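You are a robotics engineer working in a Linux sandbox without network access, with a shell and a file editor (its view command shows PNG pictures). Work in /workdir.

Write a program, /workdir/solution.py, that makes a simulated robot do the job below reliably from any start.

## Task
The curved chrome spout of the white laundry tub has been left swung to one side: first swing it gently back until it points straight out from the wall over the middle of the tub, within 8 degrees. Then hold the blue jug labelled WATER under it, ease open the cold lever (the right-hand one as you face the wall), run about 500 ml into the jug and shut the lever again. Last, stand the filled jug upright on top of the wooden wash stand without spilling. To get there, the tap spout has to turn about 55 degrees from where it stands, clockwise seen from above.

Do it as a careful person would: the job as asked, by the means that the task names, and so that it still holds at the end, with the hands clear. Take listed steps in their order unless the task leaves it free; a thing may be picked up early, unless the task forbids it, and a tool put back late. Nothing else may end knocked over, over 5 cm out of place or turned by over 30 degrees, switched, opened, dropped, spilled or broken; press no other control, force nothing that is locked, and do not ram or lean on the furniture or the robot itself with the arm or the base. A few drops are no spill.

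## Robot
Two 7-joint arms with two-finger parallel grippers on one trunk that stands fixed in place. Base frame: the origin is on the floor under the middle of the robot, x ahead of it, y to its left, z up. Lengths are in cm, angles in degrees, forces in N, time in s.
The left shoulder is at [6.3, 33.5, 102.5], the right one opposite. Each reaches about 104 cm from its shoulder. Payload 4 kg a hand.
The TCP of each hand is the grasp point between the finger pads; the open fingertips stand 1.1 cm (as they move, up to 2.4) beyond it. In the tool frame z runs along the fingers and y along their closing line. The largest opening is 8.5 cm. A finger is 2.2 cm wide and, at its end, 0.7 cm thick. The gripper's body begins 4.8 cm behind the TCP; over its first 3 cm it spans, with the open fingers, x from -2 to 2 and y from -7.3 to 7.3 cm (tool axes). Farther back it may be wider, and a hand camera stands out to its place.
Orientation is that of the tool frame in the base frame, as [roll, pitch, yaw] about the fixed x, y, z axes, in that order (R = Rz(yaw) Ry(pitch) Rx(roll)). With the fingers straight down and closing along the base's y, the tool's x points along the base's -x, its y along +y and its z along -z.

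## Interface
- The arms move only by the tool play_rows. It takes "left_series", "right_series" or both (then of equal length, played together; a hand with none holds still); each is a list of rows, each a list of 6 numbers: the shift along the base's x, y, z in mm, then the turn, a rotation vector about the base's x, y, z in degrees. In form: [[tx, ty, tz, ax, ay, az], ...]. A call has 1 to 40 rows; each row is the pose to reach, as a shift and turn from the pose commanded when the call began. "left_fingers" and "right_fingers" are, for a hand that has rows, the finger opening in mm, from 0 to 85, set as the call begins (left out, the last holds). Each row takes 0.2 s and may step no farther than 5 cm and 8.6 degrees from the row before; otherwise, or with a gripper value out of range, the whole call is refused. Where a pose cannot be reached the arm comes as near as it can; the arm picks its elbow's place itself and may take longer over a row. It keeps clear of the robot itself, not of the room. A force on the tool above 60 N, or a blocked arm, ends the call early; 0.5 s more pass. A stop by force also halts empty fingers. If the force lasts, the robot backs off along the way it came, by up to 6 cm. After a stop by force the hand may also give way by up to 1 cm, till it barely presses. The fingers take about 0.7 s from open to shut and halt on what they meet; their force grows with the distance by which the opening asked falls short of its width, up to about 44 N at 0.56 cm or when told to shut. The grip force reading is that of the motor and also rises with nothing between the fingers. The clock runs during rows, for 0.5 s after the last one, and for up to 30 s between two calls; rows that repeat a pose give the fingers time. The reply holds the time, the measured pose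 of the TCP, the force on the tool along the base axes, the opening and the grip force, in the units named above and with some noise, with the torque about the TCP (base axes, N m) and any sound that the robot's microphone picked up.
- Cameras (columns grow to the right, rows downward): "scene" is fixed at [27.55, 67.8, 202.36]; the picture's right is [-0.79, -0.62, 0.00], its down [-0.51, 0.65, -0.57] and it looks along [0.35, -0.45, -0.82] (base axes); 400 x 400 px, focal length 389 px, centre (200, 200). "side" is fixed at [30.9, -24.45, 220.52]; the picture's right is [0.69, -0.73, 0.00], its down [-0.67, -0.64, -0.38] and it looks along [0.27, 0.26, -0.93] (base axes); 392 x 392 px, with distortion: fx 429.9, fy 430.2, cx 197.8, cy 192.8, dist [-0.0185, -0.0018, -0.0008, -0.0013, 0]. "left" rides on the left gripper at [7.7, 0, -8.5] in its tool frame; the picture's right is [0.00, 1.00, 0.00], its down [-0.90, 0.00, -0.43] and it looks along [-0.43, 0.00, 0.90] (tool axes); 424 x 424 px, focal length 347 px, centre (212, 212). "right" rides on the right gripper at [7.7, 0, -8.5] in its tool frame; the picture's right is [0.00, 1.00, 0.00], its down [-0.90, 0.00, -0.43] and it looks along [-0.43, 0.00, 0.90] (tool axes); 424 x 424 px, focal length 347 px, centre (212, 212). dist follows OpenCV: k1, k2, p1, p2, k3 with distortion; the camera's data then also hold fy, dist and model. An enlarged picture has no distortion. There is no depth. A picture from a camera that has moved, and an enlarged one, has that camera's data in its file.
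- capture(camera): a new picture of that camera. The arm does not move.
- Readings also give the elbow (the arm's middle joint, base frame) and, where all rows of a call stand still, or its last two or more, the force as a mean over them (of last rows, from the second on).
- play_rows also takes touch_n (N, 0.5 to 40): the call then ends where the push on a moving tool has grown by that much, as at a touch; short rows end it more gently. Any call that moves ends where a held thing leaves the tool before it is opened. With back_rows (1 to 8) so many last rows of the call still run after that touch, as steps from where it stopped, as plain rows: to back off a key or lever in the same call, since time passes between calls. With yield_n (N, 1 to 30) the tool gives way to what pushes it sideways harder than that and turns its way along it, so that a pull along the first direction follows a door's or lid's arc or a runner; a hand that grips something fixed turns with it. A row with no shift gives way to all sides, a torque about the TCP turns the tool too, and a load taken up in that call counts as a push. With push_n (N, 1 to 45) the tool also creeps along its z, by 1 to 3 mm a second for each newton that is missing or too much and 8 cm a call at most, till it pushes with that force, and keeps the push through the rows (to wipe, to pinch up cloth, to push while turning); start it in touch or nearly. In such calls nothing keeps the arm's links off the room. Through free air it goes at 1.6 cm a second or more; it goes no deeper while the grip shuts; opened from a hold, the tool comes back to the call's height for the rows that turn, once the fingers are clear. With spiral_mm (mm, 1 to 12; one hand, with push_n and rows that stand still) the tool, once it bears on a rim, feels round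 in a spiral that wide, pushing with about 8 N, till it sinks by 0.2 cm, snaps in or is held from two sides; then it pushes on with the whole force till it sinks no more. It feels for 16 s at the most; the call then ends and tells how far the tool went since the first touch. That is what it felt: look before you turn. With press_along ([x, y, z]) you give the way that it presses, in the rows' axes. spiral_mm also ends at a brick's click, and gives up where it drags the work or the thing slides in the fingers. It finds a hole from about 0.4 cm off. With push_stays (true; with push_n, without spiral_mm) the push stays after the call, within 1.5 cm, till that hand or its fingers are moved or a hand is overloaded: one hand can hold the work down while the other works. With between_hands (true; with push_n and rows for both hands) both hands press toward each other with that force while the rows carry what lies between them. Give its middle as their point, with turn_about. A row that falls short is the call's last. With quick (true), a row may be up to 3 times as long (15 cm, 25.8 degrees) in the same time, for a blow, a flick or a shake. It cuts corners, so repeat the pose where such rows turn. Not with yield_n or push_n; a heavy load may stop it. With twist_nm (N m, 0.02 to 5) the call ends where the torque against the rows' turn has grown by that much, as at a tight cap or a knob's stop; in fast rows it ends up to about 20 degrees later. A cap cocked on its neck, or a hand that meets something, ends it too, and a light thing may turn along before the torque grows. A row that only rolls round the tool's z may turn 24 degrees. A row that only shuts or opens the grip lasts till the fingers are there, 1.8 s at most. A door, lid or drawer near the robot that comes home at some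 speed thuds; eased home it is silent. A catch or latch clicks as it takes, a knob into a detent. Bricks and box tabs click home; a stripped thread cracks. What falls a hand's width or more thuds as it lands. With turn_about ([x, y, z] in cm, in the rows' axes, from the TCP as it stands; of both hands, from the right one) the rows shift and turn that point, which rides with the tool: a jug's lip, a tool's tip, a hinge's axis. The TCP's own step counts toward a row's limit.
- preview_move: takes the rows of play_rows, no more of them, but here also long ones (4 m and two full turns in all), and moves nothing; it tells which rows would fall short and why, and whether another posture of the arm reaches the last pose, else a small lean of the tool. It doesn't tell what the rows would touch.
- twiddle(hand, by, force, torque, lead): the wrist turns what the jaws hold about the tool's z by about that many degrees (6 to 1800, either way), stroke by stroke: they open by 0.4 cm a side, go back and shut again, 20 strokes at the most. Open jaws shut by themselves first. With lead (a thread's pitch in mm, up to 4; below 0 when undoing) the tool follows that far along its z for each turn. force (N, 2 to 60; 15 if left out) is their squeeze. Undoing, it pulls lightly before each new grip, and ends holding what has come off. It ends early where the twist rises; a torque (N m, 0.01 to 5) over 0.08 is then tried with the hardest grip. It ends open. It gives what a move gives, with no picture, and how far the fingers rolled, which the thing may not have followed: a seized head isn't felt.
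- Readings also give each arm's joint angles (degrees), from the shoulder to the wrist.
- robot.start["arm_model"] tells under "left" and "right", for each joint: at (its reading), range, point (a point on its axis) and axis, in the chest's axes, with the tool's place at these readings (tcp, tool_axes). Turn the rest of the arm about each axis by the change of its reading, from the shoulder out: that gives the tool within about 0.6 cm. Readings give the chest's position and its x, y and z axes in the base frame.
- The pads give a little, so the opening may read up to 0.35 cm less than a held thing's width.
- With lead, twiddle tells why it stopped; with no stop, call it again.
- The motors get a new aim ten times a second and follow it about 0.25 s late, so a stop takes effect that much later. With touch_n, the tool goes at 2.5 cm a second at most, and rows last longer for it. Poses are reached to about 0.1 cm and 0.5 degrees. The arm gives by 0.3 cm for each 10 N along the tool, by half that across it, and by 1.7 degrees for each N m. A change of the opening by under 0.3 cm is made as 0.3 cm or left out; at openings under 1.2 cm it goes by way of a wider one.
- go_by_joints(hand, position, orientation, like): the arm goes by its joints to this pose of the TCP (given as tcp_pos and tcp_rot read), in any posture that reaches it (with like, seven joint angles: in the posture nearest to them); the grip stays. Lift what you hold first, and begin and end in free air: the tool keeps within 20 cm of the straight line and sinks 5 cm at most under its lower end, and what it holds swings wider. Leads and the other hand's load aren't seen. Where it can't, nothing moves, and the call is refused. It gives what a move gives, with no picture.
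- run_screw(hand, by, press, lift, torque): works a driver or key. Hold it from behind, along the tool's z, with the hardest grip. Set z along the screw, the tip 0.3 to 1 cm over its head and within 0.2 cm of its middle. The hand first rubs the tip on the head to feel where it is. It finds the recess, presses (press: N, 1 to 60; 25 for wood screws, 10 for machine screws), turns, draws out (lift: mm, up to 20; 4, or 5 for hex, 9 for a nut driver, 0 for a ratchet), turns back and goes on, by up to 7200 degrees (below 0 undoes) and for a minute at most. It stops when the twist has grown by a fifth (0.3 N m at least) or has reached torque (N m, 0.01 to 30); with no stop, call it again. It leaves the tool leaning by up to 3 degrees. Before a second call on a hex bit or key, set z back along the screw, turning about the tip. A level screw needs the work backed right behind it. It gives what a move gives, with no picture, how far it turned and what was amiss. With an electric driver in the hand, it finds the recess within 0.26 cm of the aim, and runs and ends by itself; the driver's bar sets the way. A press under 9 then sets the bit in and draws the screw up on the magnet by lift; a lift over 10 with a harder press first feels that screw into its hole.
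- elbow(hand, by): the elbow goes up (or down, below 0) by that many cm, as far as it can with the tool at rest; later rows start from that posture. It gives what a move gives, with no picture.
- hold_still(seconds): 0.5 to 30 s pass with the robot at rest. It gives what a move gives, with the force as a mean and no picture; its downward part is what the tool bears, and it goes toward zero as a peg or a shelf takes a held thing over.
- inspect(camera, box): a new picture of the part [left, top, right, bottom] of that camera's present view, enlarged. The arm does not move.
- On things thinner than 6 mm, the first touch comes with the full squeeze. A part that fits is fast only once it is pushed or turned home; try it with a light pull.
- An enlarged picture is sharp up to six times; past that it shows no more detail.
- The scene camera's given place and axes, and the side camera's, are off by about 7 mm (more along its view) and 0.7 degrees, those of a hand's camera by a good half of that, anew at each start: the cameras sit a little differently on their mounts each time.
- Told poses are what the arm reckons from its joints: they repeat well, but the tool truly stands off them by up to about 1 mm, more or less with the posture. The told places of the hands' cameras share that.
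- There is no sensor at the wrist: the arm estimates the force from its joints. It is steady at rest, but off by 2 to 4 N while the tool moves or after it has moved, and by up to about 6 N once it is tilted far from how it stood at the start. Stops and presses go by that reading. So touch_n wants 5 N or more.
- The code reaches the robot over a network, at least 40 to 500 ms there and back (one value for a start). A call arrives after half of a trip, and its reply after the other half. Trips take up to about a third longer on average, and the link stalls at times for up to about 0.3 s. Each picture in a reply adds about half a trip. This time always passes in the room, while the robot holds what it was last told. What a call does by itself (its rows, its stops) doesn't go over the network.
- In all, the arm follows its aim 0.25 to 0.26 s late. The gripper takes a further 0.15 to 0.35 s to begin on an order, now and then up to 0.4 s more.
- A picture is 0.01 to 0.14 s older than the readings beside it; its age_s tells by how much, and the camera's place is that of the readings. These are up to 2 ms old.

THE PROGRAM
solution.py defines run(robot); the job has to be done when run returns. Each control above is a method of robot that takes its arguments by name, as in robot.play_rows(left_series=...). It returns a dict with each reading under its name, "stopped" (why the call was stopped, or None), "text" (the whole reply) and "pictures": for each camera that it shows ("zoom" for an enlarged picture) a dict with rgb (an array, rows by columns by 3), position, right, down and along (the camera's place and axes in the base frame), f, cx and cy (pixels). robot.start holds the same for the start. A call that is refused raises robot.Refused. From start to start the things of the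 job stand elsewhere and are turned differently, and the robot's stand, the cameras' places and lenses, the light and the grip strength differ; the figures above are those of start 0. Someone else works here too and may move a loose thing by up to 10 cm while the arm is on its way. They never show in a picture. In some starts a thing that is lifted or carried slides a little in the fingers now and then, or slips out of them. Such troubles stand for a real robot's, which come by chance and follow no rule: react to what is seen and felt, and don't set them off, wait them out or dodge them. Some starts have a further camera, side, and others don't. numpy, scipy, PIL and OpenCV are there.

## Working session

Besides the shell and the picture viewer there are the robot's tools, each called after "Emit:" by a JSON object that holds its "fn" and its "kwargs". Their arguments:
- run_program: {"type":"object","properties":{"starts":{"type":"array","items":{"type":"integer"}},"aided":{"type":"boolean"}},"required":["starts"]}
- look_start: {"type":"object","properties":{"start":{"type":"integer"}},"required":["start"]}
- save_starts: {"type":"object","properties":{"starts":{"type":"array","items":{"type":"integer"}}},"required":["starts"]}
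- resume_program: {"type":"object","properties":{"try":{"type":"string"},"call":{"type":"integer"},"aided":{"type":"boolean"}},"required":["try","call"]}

Start 0 reads:
time: 0.0
left_tcp_pos: [31.46, 20.54, 120.29]
left_tcp_rot: [179.9, -0.1, 179.9]
left_force: [0.0, 0.0, 0.0]
left_torque: [0.0, 0.0, 0.0]
left_opening: 8.52
left_grasp_force: 0.1
left_joint angles: [32.9, -3.3, 6.5, 80.9, 0.4, 102.5, 153.8]
left_elbow: [4.3, 34.69, 144.52]
right_tcp_pos: [33.41, -54.74, 122.43]
right_tcp_rot: [-180.0, 0.1, -180.0]
right_force: [0.0, 0.0, 0.0]
right_torque: [0.0, 0.0, 0.0]
right_opening: 8.52
right_grasp_force: 0.0
right_joint angles: [-12.9, 6.6, 31.2, 67.3, -3.6, 106.9, -137.1]
right_elbow: [10.9, -34.81, 144.21]
chest position: [-0.0, -0.01, 102.46]
chest axes: [[1.0, -0.0004, 0.0], [0.0004, 1.0, 0.0], [0.0, 0.0, 1.0]]
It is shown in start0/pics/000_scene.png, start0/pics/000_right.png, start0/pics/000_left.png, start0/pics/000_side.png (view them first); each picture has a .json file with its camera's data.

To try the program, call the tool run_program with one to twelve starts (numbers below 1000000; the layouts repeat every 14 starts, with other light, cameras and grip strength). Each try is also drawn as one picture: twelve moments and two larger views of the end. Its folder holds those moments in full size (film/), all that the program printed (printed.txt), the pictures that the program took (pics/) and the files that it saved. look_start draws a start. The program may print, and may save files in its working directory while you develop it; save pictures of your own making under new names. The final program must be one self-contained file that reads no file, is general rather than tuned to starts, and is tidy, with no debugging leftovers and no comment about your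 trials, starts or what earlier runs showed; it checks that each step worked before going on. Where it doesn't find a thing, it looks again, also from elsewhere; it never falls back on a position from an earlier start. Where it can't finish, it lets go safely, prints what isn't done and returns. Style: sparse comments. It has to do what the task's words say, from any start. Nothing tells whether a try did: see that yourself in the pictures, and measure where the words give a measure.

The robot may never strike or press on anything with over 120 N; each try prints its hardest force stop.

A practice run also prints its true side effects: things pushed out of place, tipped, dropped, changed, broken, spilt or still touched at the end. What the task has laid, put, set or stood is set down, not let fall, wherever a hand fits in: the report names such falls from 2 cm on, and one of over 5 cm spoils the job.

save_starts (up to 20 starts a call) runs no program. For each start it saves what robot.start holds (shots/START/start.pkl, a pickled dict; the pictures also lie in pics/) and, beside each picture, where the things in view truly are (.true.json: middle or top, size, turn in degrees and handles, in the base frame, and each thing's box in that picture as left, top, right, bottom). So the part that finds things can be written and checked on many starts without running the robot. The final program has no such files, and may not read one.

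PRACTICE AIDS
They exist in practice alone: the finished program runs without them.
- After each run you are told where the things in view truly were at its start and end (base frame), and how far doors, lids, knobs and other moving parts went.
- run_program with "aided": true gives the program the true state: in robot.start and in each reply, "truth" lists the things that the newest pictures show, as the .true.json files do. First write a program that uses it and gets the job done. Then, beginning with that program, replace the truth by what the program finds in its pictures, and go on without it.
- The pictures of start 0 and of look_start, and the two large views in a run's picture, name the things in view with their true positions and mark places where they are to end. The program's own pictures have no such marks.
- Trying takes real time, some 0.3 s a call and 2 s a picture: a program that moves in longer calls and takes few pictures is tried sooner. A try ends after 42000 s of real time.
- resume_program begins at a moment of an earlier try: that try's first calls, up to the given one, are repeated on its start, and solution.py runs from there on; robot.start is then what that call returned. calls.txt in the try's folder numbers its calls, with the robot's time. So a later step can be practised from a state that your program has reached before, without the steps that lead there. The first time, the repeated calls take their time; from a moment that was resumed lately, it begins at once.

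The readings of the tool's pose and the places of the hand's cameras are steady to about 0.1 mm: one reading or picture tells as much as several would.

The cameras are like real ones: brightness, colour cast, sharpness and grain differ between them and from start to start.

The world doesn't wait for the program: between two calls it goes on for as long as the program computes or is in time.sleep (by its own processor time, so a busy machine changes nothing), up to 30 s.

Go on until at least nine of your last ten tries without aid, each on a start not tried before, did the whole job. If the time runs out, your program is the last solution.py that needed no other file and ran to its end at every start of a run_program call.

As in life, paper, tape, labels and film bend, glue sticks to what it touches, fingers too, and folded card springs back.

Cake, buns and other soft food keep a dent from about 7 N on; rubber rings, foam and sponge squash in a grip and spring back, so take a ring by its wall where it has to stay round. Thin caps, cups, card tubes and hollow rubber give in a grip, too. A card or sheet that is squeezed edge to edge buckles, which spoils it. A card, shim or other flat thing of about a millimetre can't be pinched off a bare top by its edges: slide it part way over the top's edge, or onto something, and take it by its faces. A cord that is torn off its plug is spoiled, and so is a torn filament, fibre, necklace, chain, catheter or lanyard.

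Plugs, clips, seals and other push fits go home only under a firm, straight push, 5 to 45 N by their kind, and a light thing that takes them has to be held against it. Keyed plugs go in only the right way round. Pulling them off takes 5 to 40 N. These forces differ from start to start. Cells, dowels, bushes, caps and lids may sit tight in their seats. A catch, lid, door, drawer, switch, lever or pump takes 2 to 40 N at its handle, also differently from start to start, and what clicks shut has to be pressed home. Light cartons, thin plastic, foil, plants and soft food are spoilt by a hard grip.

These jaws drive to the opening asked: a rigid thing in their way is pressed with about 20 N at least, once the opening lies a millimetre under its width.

```bash
cd /workdir; ls -laR . | head -50; for f in start0/pics/*.json; do echo $f; cat $f; echo; done; nproc; free -g; python3 -V; pip list 2>/dev/null
```

```text
.:
total 16
drwxr-xr-x  4 agent agent 4096 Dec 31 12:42 .
drwxr-xr-x 22 root  root  4096 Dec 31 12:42 ..
drwxr-xr-x  2 agent agent 4096 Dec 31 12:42 pics
drwxr-xr-x  3 agent agent 4096 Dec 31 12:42 start0

./pics:
total 8
drwxr-xr-x 2 agent agent 4096 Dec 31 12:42 .
drwxr-xr-x 4 agent agent 4096 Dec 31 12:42 ..

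./start0:
total 12
drwxr-xr-x 3 agent agent 4096 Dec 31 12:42 .
drwxr-xr-x 4 agent agent 4096 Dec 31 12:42 ..
drwxr-xr-x 2 agent agent 4096 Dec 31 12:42 pics

./start0/pics:
total 956
drwxr-xr-x 2 agent agent   4096 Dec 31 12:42 .
drwxr-xr-x 3 agent agent   4096 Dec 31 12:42 ..
-rw-r--r-- 1 agent agent    191 Jan  1  1970 000_left.json
-rw-r--r-- 1 agent agent 214593 Jan  1  1970 000_left.png
-rw-r--r-- 1 agent agent    191 Jan  1  1970 000_right.json
-rw-r--r-- 1 agent agent 240606 Jan  1  1970 000_right.png
-rw-r--r-- 1 agent agent    195 Jan  1  1970 000_scene.json
-rw-r--r-- 1 agent agent 249994 Jan  1  1970 000_scene.png
-rw-r--r-- 1 agent agent    277 Jan  1  1970 000_side.json
-rw-r--r-- 1 agent agent 239224 Jan  1  1970 000_side.png
start0/pics/000_left.json
{"position": [23.8, 20.49, 128.81], "right": [0.0009, 1.0, 0.0026], "down": [0.9031, -0.0019, 0.4295], "along": [0.4295, 0.002, -0.9031], "f": 347.4, "cx": 212.0, "cy": 212.0, "age_s": 0.125}
start0/pics/000_right.json
{"position": [25.65, -54.76, 130.88], "right": [-0.001, 1.0, 0.0021], "down": [0.9015, -0.0, 0.4327], "along": [0.4327, 0.0024, -0.9015], "f": 347.4, "cx": 212.0, "cy": 212.0, "age_s": 0.134}
start0/pics/000_scene.json
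{"position": [27.55, 67.8, 202.36], "right": [-0.7871, -0.6168, 0.0], "down": [-0.5085, 0.6489, -0.566], "along": [0.3491, -0.4455, -0.8244], "f": 388.7, "cx": 200.0, "cy": 200.0, "age_s": 0.135}
start0/pics/000_side.json
{"position": [30.9, -24.45, 220.52], "right": [0.6859, -0.7277, 0.0], "down": [-0.6738, -0.6351, -0.3777], "along": [0.2749, 0.2591, -0.9259], "f": 429.9, "cx": 197.8, "cy": 192.8, "fy": 430.2, "dist": [-0.0185, -0.0018, -0.0008, -0.0013, 0], "model": "radial", "age_s": 0.123}
2
               total        used        free      shared  buff/cache   available
Mem:               3           0           3           0           0           3
Swap:              0           0           0
Python 3.13.15
```

View /workdir/start0/pics/000_scene.png

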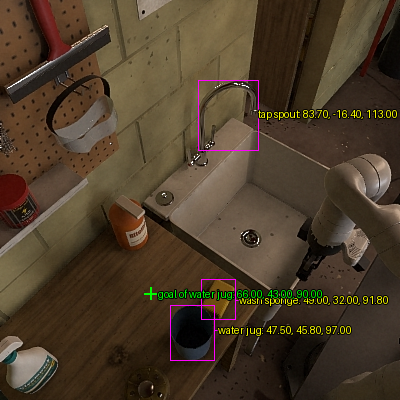

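View /workdir/start0/pics/000_side.png

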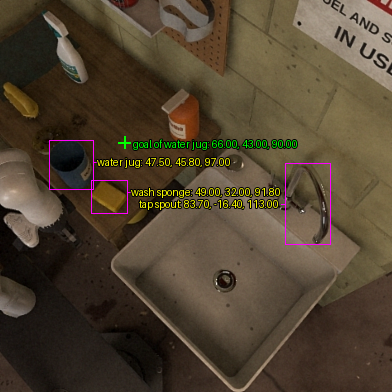

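View /workdir/start0/pics/000_left.png

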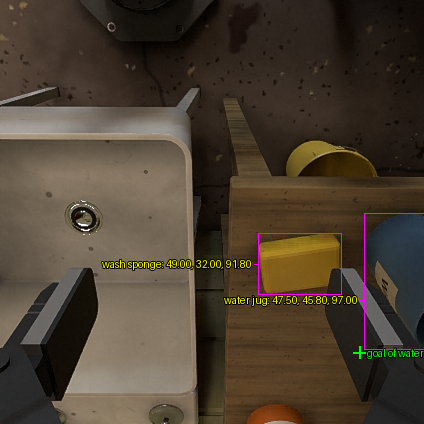

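View /workdir/start0/pics/000_right.png

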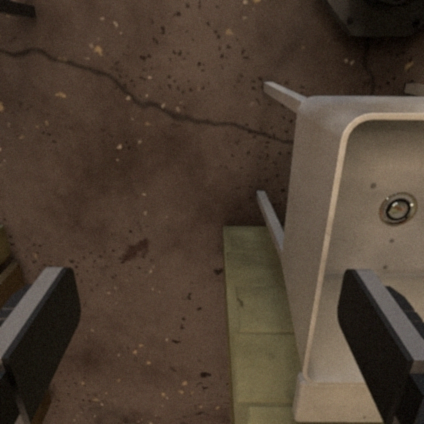

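Emit:
{"fn": "save_starts", "kwargs": {"starts": [0,1,2,3,4,5,6,7,8,9,10,11,12,13,14,15,16,17,18,19]}}

```text
shots/0: start.pkl, pics/000_scene.true.json, pics/000_right.true.json, pics/000_left.true.json, pics/000_side.true.json
shots/1: start.pkl, pics/000_scene.true.json, pics/000_right.true.json, pics/000_left.true.json, pics/000_side.true.json
shots/2: start.pkl, pics/000_scene.true.json, pics/000_right.true.json, pics/000_left.true.json, pics/000_side.true.json
shots/3: start.pkl, pics/000_scene.true.json, pics/000_right.true.json, pics/000_left.true.json, pics/000_side.true.json
shots/4: start.pkl, pics/000_scene.true.json, pics/000_right.true.json, pics/000_left.true.json, pics/000_side.true.json
shots/5: start.pkl, pics/000_scene.true.json, pics/000_right.true.json, pics/000_left.true.json, pics/000_side.true.json
shots/6: start.pkl, pics/000_scene.true.json, pics/000_right.true.json, pics/000_left.true.json, pics/000_side.true.json
shots/7: start.pkl, pics/000_scene.true.json, pics/000_right.true.json, pics/000_left.true.json, pics/000_side.true.json
shots/8: start.pkl, pics/000_scene.true.json, pics/000_right.true.json, pics/000_left.true.json, pics/000_side.true.json
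shots/9: start.pkl, pics/000_scene.true.json, pics/000_right.true.json, pics/000_left.true.json, pics/000_side.true.json
shots/10: start.pkl, pics/000_scene.true.json, pics/000_right.true.json, pics/000_left.true.json, pics/000_side.true.json
shots/11: start.pkl, pics/000_scene.true.json, pics/000_right.true.json, pics/000_left.true.json, pics/000_side.true.json
shots/12: start.pkl, pics/000_scene.true.json, pics/000_right.true.json, pics/000_left.true.json, pics/000_side.true.json
shots/13: start.pkl, pics/000_scene.true.json, pics/000_right.true.json, pics/000_left.true.json, pics/000_side.true.json
shots/14: start.pkl, pics/000_scene.true.json, pics/000_right.true.json, pics/000_left.true.json, pics/000_side.true.json
shots/15: start.pkl, pics/000_scene.true.json, pics/000_right.true.json, pics/000_left.true.json, pics/000_side.true.json
shots/16: start.pkl, pics/000_scene.true.json, pics/000_right.true.json, pics/000_left.true.json, pics/000_side.true.json
shots/17: start.pkl, pics/000_scene.true.json, pics/000_right.true.json, pics/000_left.true.json, pics/000_side.true.json
shots/18: start.pkl, pics/000_scene.true.json, pics/000_right.true.json, pics/000_left.true.json, pics/000_side.true.json
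shots/19: start.pkl, pics/000_scene.true.json, pics/000_right.true.json, pics/000_left.true.json, pics/000_side.true.json
```

```bash
cd /workdir; ls -R shots/0; for f in shots/0/pics/*.true.json; do echo $f; cat $f; echo; done; python3 -c "
import numpy, scipy, cv2, PIL; print(numpy.__version__, scipy.__version__, cv2.__version__, PIL.__version__)
import pickle
s=pickle.load(open('shots/0/start.pkl','rb'))
for k,v in s.items():
    if k!='pictures': print(k, v)
for k,v in s['pictures'].items(): print(k, {a:b for a,b in v.items() if a!='rgb'})
"
```

```text
shots/0:
pics
start.pkl

shots/0/pics:
000_left.json
000_left.png
000_left.true.json
000_right.json
000_right.png
000_right.true.json
000_scene.json
000_scene.png
000_scene.true.json
000_side.json
000_side.png
000_side.true.json
shots/0/pics/000_left.true.json
{"time_s": 0.0, "things": [{"name": "tap spout", "centre": [83.7, -16.4, 113.0], "handles": [[77.3, -25.6, 109.3]], "moves": "turns", "axis": [0.0, 0.0, 1.0], "pivot": [88.2, -10.0, 95.0], "now": 55.0, "shut_open": [0.0, 60.0]}, {"name": "water jug", "centre": [47.5, 45.8, 97.0], "size": [11.0, 10.7, 14.0], "yaw": 43.0, "tilt": 0, "foot_top_z": [90.0, 104.0], "box": [364, 213, 424, 349]}, {"name": "wash stand", "top": [66.0, 43.0, 90.0], "size": [36.0, 48.0], "yaw": -90.0}, {"name": "wash sponge", "centre": [49.0, 32.0, 91.8], "corners": [[46.9, 26.8, 92.3], [52.8, 27.8, 92.3], [51.1, 37.2, 92.3], [45.3, 36.1, 92.3]], "top_z": 93.5, "box": [258, 233, 341, 294]}]}
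shots/0/pics/000_right.true.json
{"time_s": 0.0, "things": [{"name": "tap spout", "centre": [83.7, -16.4, 113.0], "handles": [[77.3, -25.6, 109.3]], "moves": "turns", "axis": [0.0, 0.0, 1.0], "pivot": [88.2, -10.0, 95.0], "now": 55.0, "shut_open": [0.0, 60.0]}, {"name": "water jug", "centre": [47.5, 45.8, 97.0], "size": [11.0, 10.7, 14.0], "yaw": 43.0, "tilt": 0, "foot_top_z": [90.0, 104.0]}, {"name": "wash stand", "top": [66.0, 43.0, 90.0], "size": [36.0, 48.0], "yaw": -90.0}, {"name": "wash sponge", "centre": [49.0, 32.0, 91.8], "corners": [[46.9, 26.8, 92.3], [52.8, 27.8, 92.3], [51.1, 37.2, 92.3], [45.3, 36.1, 92.3]], "top_z": 93.5}]}
shots/0/pics/000_scene.true.json
{"time_s": 0.0, "things": [{"name": "tap spout", "centre": [83.7, -16.4, 113.0], "handles": [[77.3, -25.6, 109.3]], "moves": "turns", "axis": [0.0, 0.0, 1.0], "pivot": [88.2, -10.0, 95.0], "now": 55.0, "shut_open": [0.0, 60.0], "box": [198, 80, 258, 150]}, {"name": "water jug", "centre": [47.5, 45.8, 97.0], "size": [11.0, 10.7, 14.0], "yaw": 43.0, "tilt": 0, "foot_top_z": [90.0, 104.0], "box": [170, 305, 214, 360]}, {"name": "wash stand", "top": [66.0, 43.0, 90.0], "size": [36.0, 48.0], "yaw": -90.0}, {"name": "wash sponge", "centre": [49.0, 32.0, 91.8], "corners": [[46.9, 26.8, 92.3], [52.8, 27.8, 92.3], [51.1, 37.2, 92.3], [45.3, 36.1, 92.3]], "top_z": 93.5, "box": [201, 279, 235, 319]}]}
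shots/0/pics/000_side.true.json
{"time_s": 0.0, "things": [{"name": "tap spout", "centre": [83.7, -16.4, 113.0], "handles": [[77.3, -25.6, 109.3]], "moves": "turns", "axis": [0.0, 0.0, 1.0], "pivot": [88.2, -10.0, 95.0], "now": 55.0, "shut_open": [0.0, 60.0], "box": [285, 163, 330, 244]}, {"name": "water jug", "centre": [47.5, 45.8, 97.0], "size": [11.0, 10.7, 14.0], "yaw": 43.0, "tilt": 0, "foot_top_z": [90.0, 104.0], "box": [49, 140, 93, 189]}, {"name": "wash stand", "top": [66.0, 43.0, 90.0], "size": [36.0, 48.0], "yaw": -90.0}, {"name": "wash sponge", "centre": [49.0, 32.0, 91.8], "corners": [[46.9, 26.8, 92.3], [52.8, 27.8, 92.3], [51.1, 37.2, 92.3], [45.3, 36.1, 92.3]], "top_z": 93.5, "box": [91, 180, 127, 213]}]}
2.3.5 1.16.1 4.12.0 12.3.0
stopped None
text time: 0.0
left_tcp_pos: [31.46, 20.54, 120.29]
left_tcp_rot: [179.9, -0.1, 179.9]
left_force: [0.0, 0.0, 0.0]
left_torque: [0.0, 0.0, 0.0]
left_opening: 8.52
left_grasp_force: 0.1
left_joint angles: [32.9, -3.3, 6.5, 80.9, 0.4, 102.5, 153.8]
left_elbow: [4.3, 34.69, 144.52]
right_tcp_pos: [33.41, -54.74, 122.43]
right_tcp_rot: [-180.0, 0.1, -180.0]
right_force: [0.0, 0.0, 0.0]
right_torque: [0.0, 0.0, 0.0]
right_opening: 8.52
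right_grasp_force: 0.0
right_joint angles: [-12.9, 6.6, 31.2, 67.3, -3.6, 106.9, -137.1]
right_elbow: [10.9, -34.81, 144.21]
chest position: [-0.0, -0.01, 102.46]
chest axes: [[1.0, -0.0004, 0.0], [0.0004, 1.0, 0.0], [0.0, 0.0, 1.0]]
time 0.0
left_tcp_pos [31.46, 20.54, 120.29]
left_tcp_rot [179.9, -0.1, 179.9]
left_force [0.0, 0.0, 0.0]
left_torque [0.0, 0.0, 0.0]
left_opening 8.52
left_grasp_force 0.1
left_joint angles [32.9, -3.3, 6.5, 80.9, 0.4, 102.5, 153.8]
left_elbow [4.3, 34.69, 144.52]
right_tcp_pos [33.41, -54.74, 122.43]
right_tcp_rot [-180.0, 0.1, -180.0]
right_force [0.0, 0.0, 0.0]
right_torque [0.0, 0.0, 0.0]
right_opening 8.52
right_grasp_force 0.0
right_joint angles [-12.9, 6.6, 31.2, 67.3, -3.6, 106.9, -137.1]
right_elbow [10.9, -34.81, 144.21]
chest position [-0.0, -0.01, 102.46]
chest axes [[1.0, -0.0004, 0.0], [0.0004, 1.0, 0.0], [0.0, 0.0, 1.0]]
arm_model {'left': {'at': [32.94, -3.31, 6.53, 80.9, 0.39, 102.54, 153.78], 'range': [[-175.0, 175.0], [-126.0, 126.0], [-175.0, 175.0], [2.0, 145.0], [-175.0, 175.0], [-117.0, 117.0], [-175.0, 175.0]], 'point': [[6.0, 33.0, -12.84], [6.29, 33.45, 0.0], [5.62, 34.65, 21.0], [4.32, 34.73, 42.01], [22.28, 25.13, 46.48], [31.55, 20.53, 48.76], [31.5, 20.53, 32.01]], 'axis': [[0.0, 0.0, -1.0], [0.5437, 0.8393, 0.0], [-0.0484, 0.0314, 0.9983], [0.4449, 0.8956, -0.0066], [0.8754, -0.4333, 0.2145], [0.4435, 0.8963, 0.0002], [-0.0024, 0.0013, -1.0]], 'slides': [False, False, False, False, False, False, False], 'tcp': [31.47, 20.55, 17.81], 'tool_axes': [[-1.0, 0.002, 0.0024], [0.002, 1.0, 0.0013], [-0.0024, 0.0013, -1.0]]}, 'right': {'at': [-12.92, 6.59, 31.17, 67.35, -3.65, 106.95, -137.14], 'range': [[-175.0, 175.0], [-126.0, 126.0], [-175.0, 175.0], [2.0, 145.0], [-175.0, 175.0], [-117.0, 117.0], [-175.0, 175.0]],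 'point': [[6.0, -33.0, -12.84], [5.88, -33.52, 0.0], [8.09, -34.69, 20.9], [10.89, -34.77, 41.76], [25.94, -47.88, 47.81], [33.37, -54.76, 50.9], [33.4, -54.73, 34.15]], 'axis': [[0.0, 0.0, 1.0], [0.2237, 0.9747, 0.0], [-0.1119, 0.0257, -0.9934], [0.6925, 0.7189, -0.0594], [-0.7008, 0.6509, -0.2919], [0.6803, 0.733, 0.0014], [-0.0013, -0.0007, 1.0]], 'slides': [False, False, False, False, False, False, False], 'tcp': [33.42, -54.72, 19.95], 'tool_axes': [[-1.0, 0.0, -0.0013], [0.0, 1.0, 0.0007], [0.0013, 0.0007, -1.0]]}}
scene {'position': array([ 27.55,  67.8 , 202.36]), 'right': array([-0.7871, -0.6168,  0.    ]), 'down': array([-0.5085,  0.6489, -0.566 ]), 'along': array([ 0.3491, -0.4455, -0.8244]), 'f': 388.7, 'cx': 200.0, 'cy': 200.0, 'age_s': 0.135}
right {'position': array([ 25.65, -54.76, 130.88]), 'right': array([-0.001 ,  1.    ,  0.0021]), 'down': array([ 0.9015, -0.    ,  0.4327]), 'along': array([ 0.4327,  0.0024, -0.9015]), 'f': 347.4, 'cx': 212.0, 'cy': 212.0, 'age_s': 0.134}
left {'position': array([ 23.8 ,  20.49, 128.81]), 'right': array([9.0e-04, 1.0e+00, 2.6e-03]), 'down': array([ 0.9031, -0.0019,  0.4295]), 'along': array([ 0.4295,  0.002 , -0.9031]), 'f': 347.4, 'cx': 212.0, 'cy': 212.0, 'age_s': 0.125}
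side {'position': array([ 30.9 , -24.45, 220.52]), 'right': array([ 0.6859, -0.7277,  0.    ]), 'down': array([-0.6738, -0.6351, -0.3777]), 'along': array([ 0.2749,  0.2591, -0.9259]), 'f': 429.9, 'cx': 197.8, 'cy': 192.8, 'fy': 430.2, 'dist': array([-0.0185, -0.0018, -0.0008, -0.0013,  0.    ]), 'model': 'radial', 'age_s': 0.123}
```

```bash
cd /workdir; mkdir -p dev v; cat > dev/summ.py <<'E'
import pickle, json, numpy as np, cv2, sys
for i in range(20):
    s=pickle.load(open(f'shots/{i}/start.pkl','rb'))
    t=json.load(open(f'shots/{i}/pics/000_scene.true.json'))
    print(i, s['left_tcp_pos'], s['left_tcp_rot'], s['right_tcp_pos'], s['chest position'], s['pictures']['scene']['position'], s['pictures']['scene']['f'], s['pictures']['scene']['rgb'].shape, s['pictures']['side']['position'] if 'side' in s['pictures'] else None, s['pictures']['left']['f'])
    for th in t['things']:
        th.pop('box',None); print('    ',th)
for cam in ['scene','side','left','right']:
  for part in range(2):
    ims=[]
    for i in range(part*12,part*12+12):
        if i<20:
            s=pickle.load(open(f'shots/{i}/start.pkl','rb'))
            im=cv2.resize(s['pictures'][cam]['rgb'],(400,400))[:,:,::-1].copy()
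        else: im=np.zeros((400,400,3),np.uint8)
        cv2.putText(im,str(i),(5,20),0,0.7,(0,255,255),2); ims.append(im)
    cv2.imwrite(f'v/all_{cam}{part}.png',np.vstack([np.hstack(ims[r*4:r*4+4]) for r in range(3)]))
E
python3 dev/summ.py
```

```text
0 [31.46, 20.54, 120.29] [179.9, -0.1, 179.9] [33.41, -54.74, 122.43] [-0.0, -0.01, 102.46] [ 27.55  67.8  202.36] 388.7 (400, 400, 3) [ 30.9  -24.45 220.52] 347.4
     {'name': 'tap spout', 'centre': [83.7, -16.4, 113.0], 'handles': [[77.3, -25.6, 109.3]], 'moves': 'turns', 'axis': [0.0, 0.0, 1.0], 'pivot': [88.2, -10.0, 95.0], 'now': 55.0, 'shut_open': [0.0, 60.0]}
     {'name': 'water jug', 'centre': [47.5, 45.8, 97.0], 'size': [11.0, 10.7, 14.0], 'yaw': 43.0, 'tilt': 0, 'foot_top_z': [90.0, 104.0]}
     {'name': 'wash stand', 'top': [66.0, 43.0, 90.0], 'size': [36.0, 48.0], 'yaw': -90.0}
     {'name': 'wash sponge', 'centre': [49.0, 32.0, 91.8], 'corners': [[46.9, 26.8, 92.3], [52.8, 27.8, 92.3], [51.1, 37.2, 92.3], [45.3, 36.1, 92.3]], 'top_z': 93.5}
1 [32.71, 18.48, 120.36] [-180.0, 0.0, 179.9] [32.03, -56.39, 123.01] [-0.01, -0.0, 102.48] [ 51.1   75.1  191.34] 354.8 (400, 400, 3) [ 27.9    2.77 216.99] 347.4
     {'name': 'tap spout', 'centre': [78.7, -21.4, 113.0], 'handles': [[72.3, -30.6, 109.3]], 'moves': 'turns', 'axis': [0.0, 0.0, 1.0], 'pivot': [83.2, -15.0, 95.0], 'now': 55.0, 'shut_open': [0.0, 60.0]}
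     {'name': 'water jug', 'centre': [82.1, 45.0, 97.0], 'size': [11.0, 10.7, 14.0], 'yaw': -64.0, 'tilt': 0, 'foot_top_z': [90.0, 104.0]}
     {'name': 'wash stand', 'top': [61.0, 38.0, 90.0], 'size': [36.0, 48.0], 'yaw': -90.0}
     {'name': 'wash sponge', 'centre': [44.0, 27.0, 91.8], 'corners': [[41.9, 21.8, 92.3], [47.7, 22.8, 92.3], [46.1, 32.2, 92.3], [40.3, 31.1, 92.3]], 'top_z': 93.5}
2 [36.37, 9.87, 120.28] [180.0, 0.0, 180.0] [34.44, -15.11, 120.33] [-0.01, -0.02, 102.48] [ 36.68  96.23 162.45] 404.6 (400, 400, 3) [ 35.24  14.16 209.44] 347.4
     {'name': 'tap spout', 'centre': [88.7, -21.4, 113.0], 'handles': [[82.3, -30.6, 109.3]], 'moves': 'turns', 'axis': [0.0, 0.0, 1.0], 'pivot': [93.2, -15.0, 95.0], 'now': 55.0, 'shut_open': [0.0, 60.0]}
     {'name': 'water jug', 'centre': [75.8, 25.9, 97.0], 'size': [11.0, 10.7, 14.0], 'yaw': -109.0, 'tilt': 0, 'foot_top_z': [90.0, 104.0]}
     {'name': 'wash stand', 'top': [71.0, 38.0, 90.0], 'size': [36.0, 48.0], 'yaw': -90.0}
     {'name': 'wash sponge', 'centre': [54.0, 27.0, 91.8], 'corners': [[51.9, 21.8, 92.3], [57.7, 22.8, 92.3], [56.1, 32.2, 92.3], [50.3, 31.1, 92.3]], 'top_z': 93.5}
3 [34.29, 15.47, 123.61] [-180.0, 0.0, 179.9] [32.39, -55.99, 120.32] [0.01, 0.01, 102.47] [ 20.34  75.05 189.54] 402.9 (400, 400, 3) [ 67.03  29.15 220.99] 347.4
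     {'name': 'tap spout', 'centre': [78.7, -16.4, 113.0], 'handles': [[72.3, -25.6, 109.3]], 'moves': 'turns', 'axis': [0.0, 0.0, 1.0], 'pivot': [83.2, -10.0, 95.0], 'now': 55.0, 'shut_open': [0.0, 60.0]}
     {'name': 'water jug', 'centre': [55.3, 33.2, 97.0], 'size': [11.0, 10.7, 14.0], 'yaw': -61.0, 'tilt': 0, 'foot_top_z': [90.0, 104.0]}
     {'name': 'wash stand', 'top': [61.0, 43.0, 90.0], 'size': [36.0, 48.0], 'yaw': -90.0}
     {'name': 'wash sponge', 'centre': [44.0, 32.0, 91.8], 'corners': [[41.9, 26.8, 92.3], [47.8, 27.8, 92.3], [46.1, 37.2, 92.3], [40.3, 36.1, 92.3]], 'top_z': 93.5}
4 [36.2, 10.23, 120.33] [-180.0, 0.0, 179.9] [35.18, -13.34, 120.32] [-0.0, -0.0, 102.47] [  7.27  66.4  175.7 ] 430.1 (400, 400, 3) [ 64.06  23.59 212.97] 347.4
     {'name': 'tap spout', 'centre': [88.7, -21.4, 113.0], 'handles': [[82.3, -30.6, 109.3]], 'moves': 'turns', 'axis': [0.0, 0.0, 1.0], 'pivot': [93.2, -15.0, 95.0], 'now': 55.0, 'shut_open': [0.0, 60.0]}
     {'name': 'water jug', 'centre': [76.3, 24.3, 97.0], 'size': [11.0, 10.7, 14.0], 'yaw': 170.0, 'tilt': 0, 'foot_top_z': [90.0, 104.0]}
     {'name': 'wash stand', 'top': [71.0, 38.0, 90.0], 'size': [36.0, 48.0], 'yaw': -90.0}
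     {'name': 'wash sponge', 'centre': [54.0, 27.0, 91.8], 'corners': [[51.9, 21.8, 92.3], [57.7, 22.8, 92.3], [56.1, 32.2, 92.3], [50.3, 31.1, 92.3]], 'top_z': 93.5}
5 [35.02, 13.72, 120.33] [-180.0, 0.0, 180.0] [34.3, -15.51, 120.31] [-0.01, -0.0, 102.49] [ 29.77  73.87 186.42] 391.5 (400, 400, 3) [ 34.91 -11.51 207.75] 347.4
     {'name': 'tap spout', 'centre': [78.7, -21.4, 113.0], 'handles': [[72.3, -30.6, 109.3]], 'moves': 'turns', 'axis': [0.0, 0.0, 1.0], 'pivot': [83.2, -15.0, 95.0], 'now': 55.0, 'shut_open': [0.0, 60.0]}
     {'name': 'water jug', 'centre': [73.3, 44.9, 97.0], 'size': [11.0, 10.7, 14.0], 'yaw': 119.0, 'tilt': 0, 'foot_top_z': [90.0, 104.0]}
     {'name': 'wash stand', 'top': [61.0, 38.0, 90.0], 'size': [36.0, 48.0], 'yaw': -90.0}
     {'name': 'wash sponge', 'centre': [44.0, 27.0, 91.8], 'corners': [[41.9, 21.8, 92.3], [47.7, 22.8, 92.3], [46.1, 32.2, 92.3], [40.3, 31.1, 92.3]], 'top_z': 93.5}
     {'name': 'muddy hub cover', 'centre': [48.6, 41.0, 91.6], 'size': [11.6, 11.6, 3.2], 'yaw': -90.0, 'tilt': 0, 'foot_top_z': [90.0, 93.2]}
     {'name': 'hand cleaner pump', 'centre': [76.1, 27.0, 110.6], 'moves': 'slides', 'axis': [0.0, 0.0, -1.0], 'now': -0.0, 'shut_open': [0.0, 2.2]}
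6 [33.38, 17.35, 120.36] [180.0, 0.1, 180.0] [34.77, -14.34, 120.38] [0.01, 0.01, 102.48] [ 32.1   88.07 172.54] 396.6 (400, 400, 3) [ 47.77 -26.46 206.11] 347.4
     {'name': 'tap spout', 'centre': [88.7, -21.4, 113.0], 'handles': [[82.3, -30.6, 109.3]], 'moves': 'turns', 'axis': [0.0, 0.0, 1.0], 'pivot': [93.2, -15.0, 95.0], 'now': 55.0, 'shut_open': [0.0, 60.0]}
     {'name': 'water jug', 'centre': [67.5, 47.1, 97.0], 'size': [11.0, 10.7, 14.0], 'yaw': 179.0, 'tilt': 0, 'foot_top_z': [90.0, 104.0]}
     {'name': 'wash stand', 'top': [71.0, 38.0, 90.0], 'size': [36.0, 48.0], 'yaw': -90.0}
     {'name': 'wash sponge', 'centre': [54.0, 27.0, 91.8], 'corners': [[51.9, 21.8, 92.3], [57.7, 22.8, 92.3], [56.1, 32.2, 92.3], [50.3, 31.1, 92.3]], 'top_z': 93.5}
7 [33.27, 17.57, 120.33] [-179.9, 0.0, -180.0] [32.9, -55.37, 120.29] [-0.01, -0.0, 102.47] [ 61.27  77.38 191.85] 322.8 (400, 400, 3) [ 38.46  24.82 216.99] 347.4
     {'name': 'tap spout', 'centre': [78.7, -21.4, 113.0], 'handles': [[72.3, -30.6, 109.3]], 'moves': 'turns', 'axis': [0.0, 0.0, 1.0], 'pivot': [83.2, -15.0, 95.0], 'now': 55.0, 'shut_open': [0.0, 60.0]}
     {'name': 'water jug', 'centre': [75.1, 55.3, 97.0], 'size': [11.0, 10.7, 14.0], 'yaw': -65.0, 'tilt': 0, 'foot_top_z': [90.0, 104.0]}
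     {'name': 'wash stand', 'top': [61.0, 38.0, 90.0], 'size': [36.0, 48.0], 'yaw': -90.0}
     {'name': 'wash sponge', 'centre': [44.0, 27.0, 91.8], 'corners': [[41.9, 21.8, 92.3], [47.7, 22.8, 92.3], [46.1, 32.2, 92.3], [40.3, 31.1, 92.3]], 'top_z': 93.5}
     {'name': 'hand cleaner pump', 'centre': [76.1, 27.0, 110.6], 'moves': 'slides', 'axis': [0.0, 0.0, -1.0], 'now': -0.0, 'shut_open': [0.0, 2.2]}
8 [34.95, 13.96, 120.34] [-180.0, 0.0, -180.0] [32.18, -56.19, 124.09] [-0.0, 0.02, 102.48] [ 27.11  55.62 202.02] 401.0 (400, 400, 3) [ 29.64 -26.82 215.29] 347.4
     {'name': 'tap spout', 'centre': [83.7, -21.4, 113.0], 'handles': [[77.3, -30.6, 109.3]], 'moves': 'turns', 'axis': [0.0, 0.0, 1.0], 'pivot': [88.2, -15.0, 95.0], 'now': 55.0, 'shut_open': [0.0, 60.0]}
     {'name': 'water jug', 'centre': [66.7, 47.1, 97.0], 'size': [11.0, 10.7, 14.0], 'yaw': -162.0, 'tilt': 0, 'foot_top_z': [90.0, 104.0]}
     {'name': 'wash stand', 'top': [66.0, 38.0, 90.0], 'size': [36.0, 48.0], 'yaw': -90.0}
     {'name': 'wash sponge', 'centre': [49.0, 27.0, 91.8], 'corners': [[46.9, 21.8, 92.3], [52.7, 22.8, 92.3], [51.1, 32.2, 92.3], [45.3, 31.1, 92.3]], 'top_z': 93.5}
9 [33.72, 16.61, 120.31] [179.9, -0.1, 180.0] [31.86, -56.56, 120.36] [-0.01, -0.01, 102.48] [ 36.8   76.8  188.64] 400.1 (400, 400, 3) [ 55.97  23.3  220.19] 347.4
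     {'name': 'tap spout', 'centre': [78.7, -21.4, 113.0], 'handles': [[72.3, -30.6, 109.3]], 'moves': 'turns', 'axis': [0.0, 0.0, 1.0], 'pivot': [83.2, -15.0, 95.0], 'now': 55.0, 'shut_open': [0.0, 60.0]}
     {'name': 'water jug', 'centre': [67.3, 42.2, 97.0], 'size': [11.0, 10.7, 14.0], 'yaw': 75.0, 'tilt': 0, 'foot_top_z': [90.0, 104.0]}
     {'name': 'wash stand', 'top': [61.0, 38.0, 90.0], 'size': [36.0, 48.0], 'yaw': -90.0}
     {'name': 'wash sponge', 'centre': [44.0, 27.0, 91.8], 'corners': [[41.9, 21.8, 92.3], [47.7, 22.8, 92.3], [46.1, 32.2, 92.3], [40.3, 31.1, 92.3]], 'top_z': 93.5}
     {'name': 'muddy hub cover', 'centre': [44.0, 45.1, 91.6], 'size': [11.6, 11.6, 3.2], 'yaw': -90.0, 'tilt': 0, 'foot_top_z': [90.0, 93.2]}
     {'name': 'hand cleaner pump', 'centre': [76.1, 27.0, 110.6], 'moves': 'slides', 'axis': [0.0, 0.0, -1.0], 'now': -0.0, 'shut_open': [0.0, 2.2]}
10 [33.23, 17.58, 120.31] [179.9, -0.1, 180.0] [35.29, -13.12, 120.33] [-0.0, -0.0, 102.47] [ 29.33  95.88 176.04] 384.5 (400, 400, 3) [ 37.67  13.   216.2 ] 347.4
     {'name': 'tap spout', 'centre': [78.7, -16.4, 113.0], 'handles': [[72.3, -25.6, 109.3]], 'moves': 'turns', 'axis': [0.0, 0.0, 1.0], 'pivot': [83.2, -10.0, 95.0], 'now': 55.0, 'shut_open': [0.0, 60.0]}
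     {'name': 'water jug', 'centre': [42.2, 46.7, 97.0], 'size': [11.0, 10.7, 14.0], 'yaw': -97.0, 'tilt': 0, 'foot_top_z': [90.0, 104.0]}
     {'name': 'wash stand', 'top': [61.0, 43.0, 90.0], 'size': [36.0, 48.0], 'yaw': -90.0}
     {'name': 'wash sponge', 'centre': [44.0, 32.0, 91.8], 'corners': [[41.9, 26.8, 92.3], [47.8, 27.8, 92.3], [46.1, 37.2, 92.3], [40.3, 36.1, 92.3]], 'top_z': 93.5}
11 [33.98, 16.24, 120.29] [-180.0, -0.1, -179.9] [34.72, -14.57, 120.3] [-0.0, -0.01, 102.49] [ 52.67  71.16 193.23] 362.0 (400, 400, 3) [ 27.86  -7.57 204.72] 347.4
     {'name': 'tap spout', 'centre': [83.7, -21.4, 113.0], 'handles': [[77.3, -30.6, 109.3]], 'moves': 'turns', 'axis': [0.0, 0.0, 1.0], 'pivot': [88.2, -15.0, 95.0], 'now': 55.0, 'shut_open': [0.0, 60.0]}
     {'name': 'water jug', 'centre': [68.5, 28.7, 97.0], 'size': [11.0, 10.7, 14.0], 'yaw': 151.0, 'tilt': 0, 'foot_top_z': [90.0, 104.0]}
     {'name': 'wash stand', 'top': [66.0, 38.0, 90.0], 'size': [36.0, 48.0], 'yaw': -90.0}
     {'name': 'wash sponge', 'centre': [49.0, 27.0, 91.8], 'corners': [[46.9, 21.8, 92.3], [52.7, 22.8, 92.3], [51.1, 32.2, 92.3], [45.3, 31.1, 92.3]], 'top_z': 93.5}
12 [33.1, 17.88, 120.34] [-180.0, 0.0, -180.0] [31.83, -56.62, 120.31] [0.01, 0.01, 102.46] [ 51.89  70.81 197.3 ] 371.8 (400, 400, 3) [ 47.29  12.86 221.84] 347.4
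     {'name': 'tap spout', 'centre': [83.7, -21.4, 113.0], 'handles': [[77.3, -30.6, 109.3]], 'moves': 'turns', 'axis': [0.0, 0.0, 1.0], 'pivot': [88.2, -15.0, 95.0], 'now': 55.0, 'shut_open': [0.0, 60.0]}
     {'name': 'water jug', 'centre': [77.6, 42.6, 97.0], 'size': [11.0, 10.7, 14.0], 'yaw': -145.0, 'tilt': 0, 'foot_top_z': [90.0, 104.0]}
     {'name': 'wash stand', 'top': [66.0, 38.0, 90.0], 'size': [36.0, 48.0], 'yaw': -90.0}
     {'name': 'wash sponge', 'centre': [49.0, 27.0, 91.8], 'corners': [[46.9, 21.8, 92.3], [52.7, 22.8, 92.3], [51.1, 32.2, 92.3], [45.3, 31.1, 92.3]], 'top_z': 93.5}
13 [35.49, 12.64, 120.37] [-180.0, 0.2, -179.8] [32.09, -56.33, 120.33] [0.01, -0.01, 102.49] [ 44.32  64.75 199.9 ] 370.7 (400, 400, 3) [ 27.53  -7.01 218.15] 347.4
     {'name': 'tap spout', 'centre': [73.7, -21.4, 113.0], 'handles': [[67.3, -30.6, 109.3]], 'moves': 'turns', 'axis': [0.0, 0.0, 1.0], 'pivot': [78.2, -15.0, 95.0], 'now': 55.0, 'shut_open': [0.0, 60.0]}
     {'name': 'water jug', 'centre': [76.7, 44.7, 97.0], 'size': [11.0, 10.7, 14.0], 'yaw': -30.0, 'tilt': 0, 'foot_top_z': [90.0, 104.0]}
     {'name': 'wash stand', 'top': [56.0, 38.0, 90.0], 'size': [36.0, 48.0], 'yaw': -90.0}
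     {'name': 'wash sponge', 'centre': [39.0, 27.0, 91.8], 'corners': [[36.9, 21.8, 92.3], [42.7, 22.8, 92.3], [41.1, 32.2, 92.3], [35.3, 31.1, 92.3]], 'top_z': 93.5}
     {'name': 'hand cleaner pump', 'centre': [71.1, 27.0, 110.6], 'moves': 'slides', 'axis': [0.0, 0.0, -1.0], 'now': -0.0, 'shut_open': [0.0, 2.2]}
14 [33.58, 17.1, 120.33] [179.9, 0.0, 179.9] [33.45, -54.73, 120.33] [-0.0, 0.01, 102.47] [ 46.26  93.01 182.67] 381.6 (400, 400, 3) [ 42.77  20.34 224.72] 347.4
     {'name': 'tap spout', 'centre': [83.7, -16.4, 113.0], 'handles': [[77.3, -25.6, 109.3]], 'moves': 'turns', 'axis': [0.0, 0.0, 1.0], 'pivot': [88.2, -10.0, 95.0], 'now': 55.0, 'shut_open': [0.0, 60.0]}
     {'name': 'water jug', 'centre': [47.5, 45.8, 97.0], 'size': [11.0, 10.7, 14.0], 'yaw': 43.0, 'tilt': 0, 'foot_top_z': [90.0, 104.0]}
     {'name': 'wash stand', 'top': [66.0, 43.0, 90.0], 'size': [36.0, 48.0], 'yaw': -90.0}
     {'name': 'wash sponge', 'centre': [49.0, 32.0, 91.8], 'corners': [[46.9, 26.8, 92.3], [52.7, 27.8, 92.3], [51.1, 37.2, 92.3], [45.3, 36.2, 92.3]], 'top_z': 93.5}
15 [34.48, 15.0, 123.31] [180.0, 0.0, 180.0] [34.98, -13.95, 120.31] [0.01, 0.01, 102.48] [ 54.17  84.72 179.88] 360.1 (400, 400, 3) [ 39.18  32.76 207.55] 347.4
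     {'name': 'tap spout', 'centre': [78.7, -21.4, 113.0], 'handles': [[72.3, -30.6, 109.3]], 'moves': 'turns', 'axis': [0.0, 0.0, 1.0], 'pivot': [83.2, -15.0, 95.0], 'now': 55.0, 'shut_open': [0.0, 60.0]}
     {'name': 'water jug', 'centre': [82.1, 45.0, 97.0], 'size': [11.0, 10.7, 14.0], 'yaw': -64.0, 'tilt': 0, 'foot_top_z': [90.0, 104.0]}
     {'name': 'wash stand', 'top': [61.0, 38.0, 90.0], 'size': [36.0, 48.0], 'yaw': -90.0}
     {'name': 'wash sponge', 'centre': [44.0, 27.0, 91.8], 'corners': [[41.9, 21.8, 92.3], [47.7, 22.8, 92.3], [46.1, 32.2, 92.3], [40.3, 31.1, 92.3]], 'top_z': 93.5}
16 [36.04, 10.83, 120.34] [180.0, 0.0, -180.0] [33.36, -17.51, 120.34] [-0.0, 0.01, 102.48] [ 57.54  93.98 221.99] 478.5 (400, 400, 3) [ 35.13  32.79 207.75] 347.4
     {'name': 'tap spout', 'centre': [88.7, -21.4, 113.0], 'handles': [[82.3, -30.6, 109.3]], 'moves': 'turns', 'axis': [0.0, 0.0, 1.0], 'pivot': [93.2, -15.0, 95.0], 'now': 55.0, 'shut_open': [0.0, 60.0]}
     {'name': 'water jug', 'centre': [75.8, 25.9, 97.0], 'size': [11.0, 10.7, 14.0], 'yaw': -109.0, 'tilt': 0, 'foot_top_z': [90.0, 104.0]}
     {'name': 'wash stand', 'top': [71.0, 38.0, 90.0], 'size': [36.0, 48.0], 'yaw': -90.0}
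     {'name': 'wash sponge', 'centre': [54.0, 27.0, 91.8], 'corners': [[51.9, 21.8, 92.3], [57.7, 22.8, 92.3], [56.1, 32.2, 92.3], [50.3, 31.1, 92.3]], 'top_z': 93.5}
17 [32.79, 18.45, 120.31] [180.0, 0.0, 179.9] [34.57, -14.95, 120.34] [-0.02, 0.01, 102.48] [ 50.74  76.66 192.9 ] 352.3 (400, 400, 3) [ 48.68  17.26 212.8 ] 347.4
     {'name': 'tap spout', 'centre': [78.7, -16.4, 113.0], 'handles': [[72.3, -25.6, 109.3]], 'moves': 'turns', 'axis': [0.0, 0.0, 1.0], 'pivot': [83.2, -10.0, 95.0], 'now': 55.0, 'shut_open': [0.0, 60.0]}
     {'name': 'water jug', 'centre': [55.3, 33.2, 97.0], 'size': [11.0, 10.7, 14.0], 'yaw': -61.0, 'tilt': 0, 'foot_top_z': [90.0, 104.0]}
     {'name': 'wash stand', 'top': [61.0, 43.0, 90.0], 'size': [36.0, 48.0], 'yaw': -90.0}
     {'name': 'wash sponge', 'centre': [44.0, 32.0, 91.8], 'corners': [[41.9, 26.8, 92.3], [47.8, 27.8, 92.3], [46.1, 37.2, 92.3], [40.3, 36.1, 92.3]], 'top_z': 93.5}
     {'name': 'muddy hub cover', 'centre': [44.0, 48.9, 91.6], 'size': [11.6, 11.6, 3.2], 'yaw': -90.0, 'tilt': 0, 'foot_top_z': [90.0, 93.2]}
18 [34.19, 15.91, 120.37] [-179.9, 0.1, -179.9] [34.29, -15.54, 120.34] [0.0, 0.01, 102.49] [ 49.23  96.63 218.82] 499.7 (400, 400, 3) [ 65.93  21.35 213.46] 347.4
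     {'name': 'tap spout', 'centre': [88.7, -21.4, 113.0], 'handles': [[82.3, -30.6, 109.3]], 'moves': 'turns', 'axis': [0.0, 0.0, 1.0], 'pivot': [93.2, -15.0, 95.0], 'now': 55.0, 'shut_open': [0.0, 60.0]}
     {'name': 'water jug', 'centre': [76.3, 24.3, 97.0], 'size': [11.0, 10.7, 14.0], 'yaw': 170.0, 'tilt': 0, 'foot_top_z': [90.0, 104.0]}
     {'name': 'wash stand', 'top': [71.0, 38.0, 90.0], 'size': [36.0, 48.0], 'yaw': -90.0}
     {'name': 'wash sponge', 'centre': [54.0, 27.0, 91.8], 'corners': [[51.9, 21.8, 92.3], [57.7, 22.8, 92.3], [56.1, 32.2, 92.3], [50.3, 31.1, 92.3]], 'top_z': 93.5}
19 [34.33, 15.31, 123.18] [-180.0, 0.0, 179.9] [33.65, -16.9, 120.35] [0.01, -0.01, 102.47] [ 62.84  72.03 192.73] 327.6 (400, 400, 3) [ 32.84 -18.9  205.14] 347.4
     {'name': 'tap spout', 'centre': [78.7, -21.4, 113.0], 'handles': [[72.3, -30.6, 109.3]], 'moves': 'turns', 'axis': [0.0, 0.0, 1.0], 'pivot': [83.2, -15.0, 95.0], 'now': 55.0, 'shut_open': [0.0, 60.0]}
     {'name': 'water jug', 'centre': [73.3, 44.9, 97.0], 'size': [11.0, 10.7, 14.0], 'yaw': 119.0, 'tilt': 0, 'foot_top_z': [90.0, 104.0]}
     {'name': 'wash stand', 'top': [61.0, 38.0, 90.0], 'size': [36.0, 48.0], 'yaw': -90.0}
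     {'name': 'wash sponge', 'centre': [44.0, 27.0, 91.8], 'corners': [[41.9, 21.8, 92.3], [47.7, 22.8, 92.3], [46.1, 32.2, 92.3], [40.3, 31.1, 92.3]], 'top_z': 93.5}
     {'name': 'muddy hub cover', 'centre': [48.6, 41.0, 91.6], 'size': [11.6, 11.6, 3.2], 'yaw': -90.0, 'tilt': 0, 'foot_top_z': [90.0, 93.2]}
```

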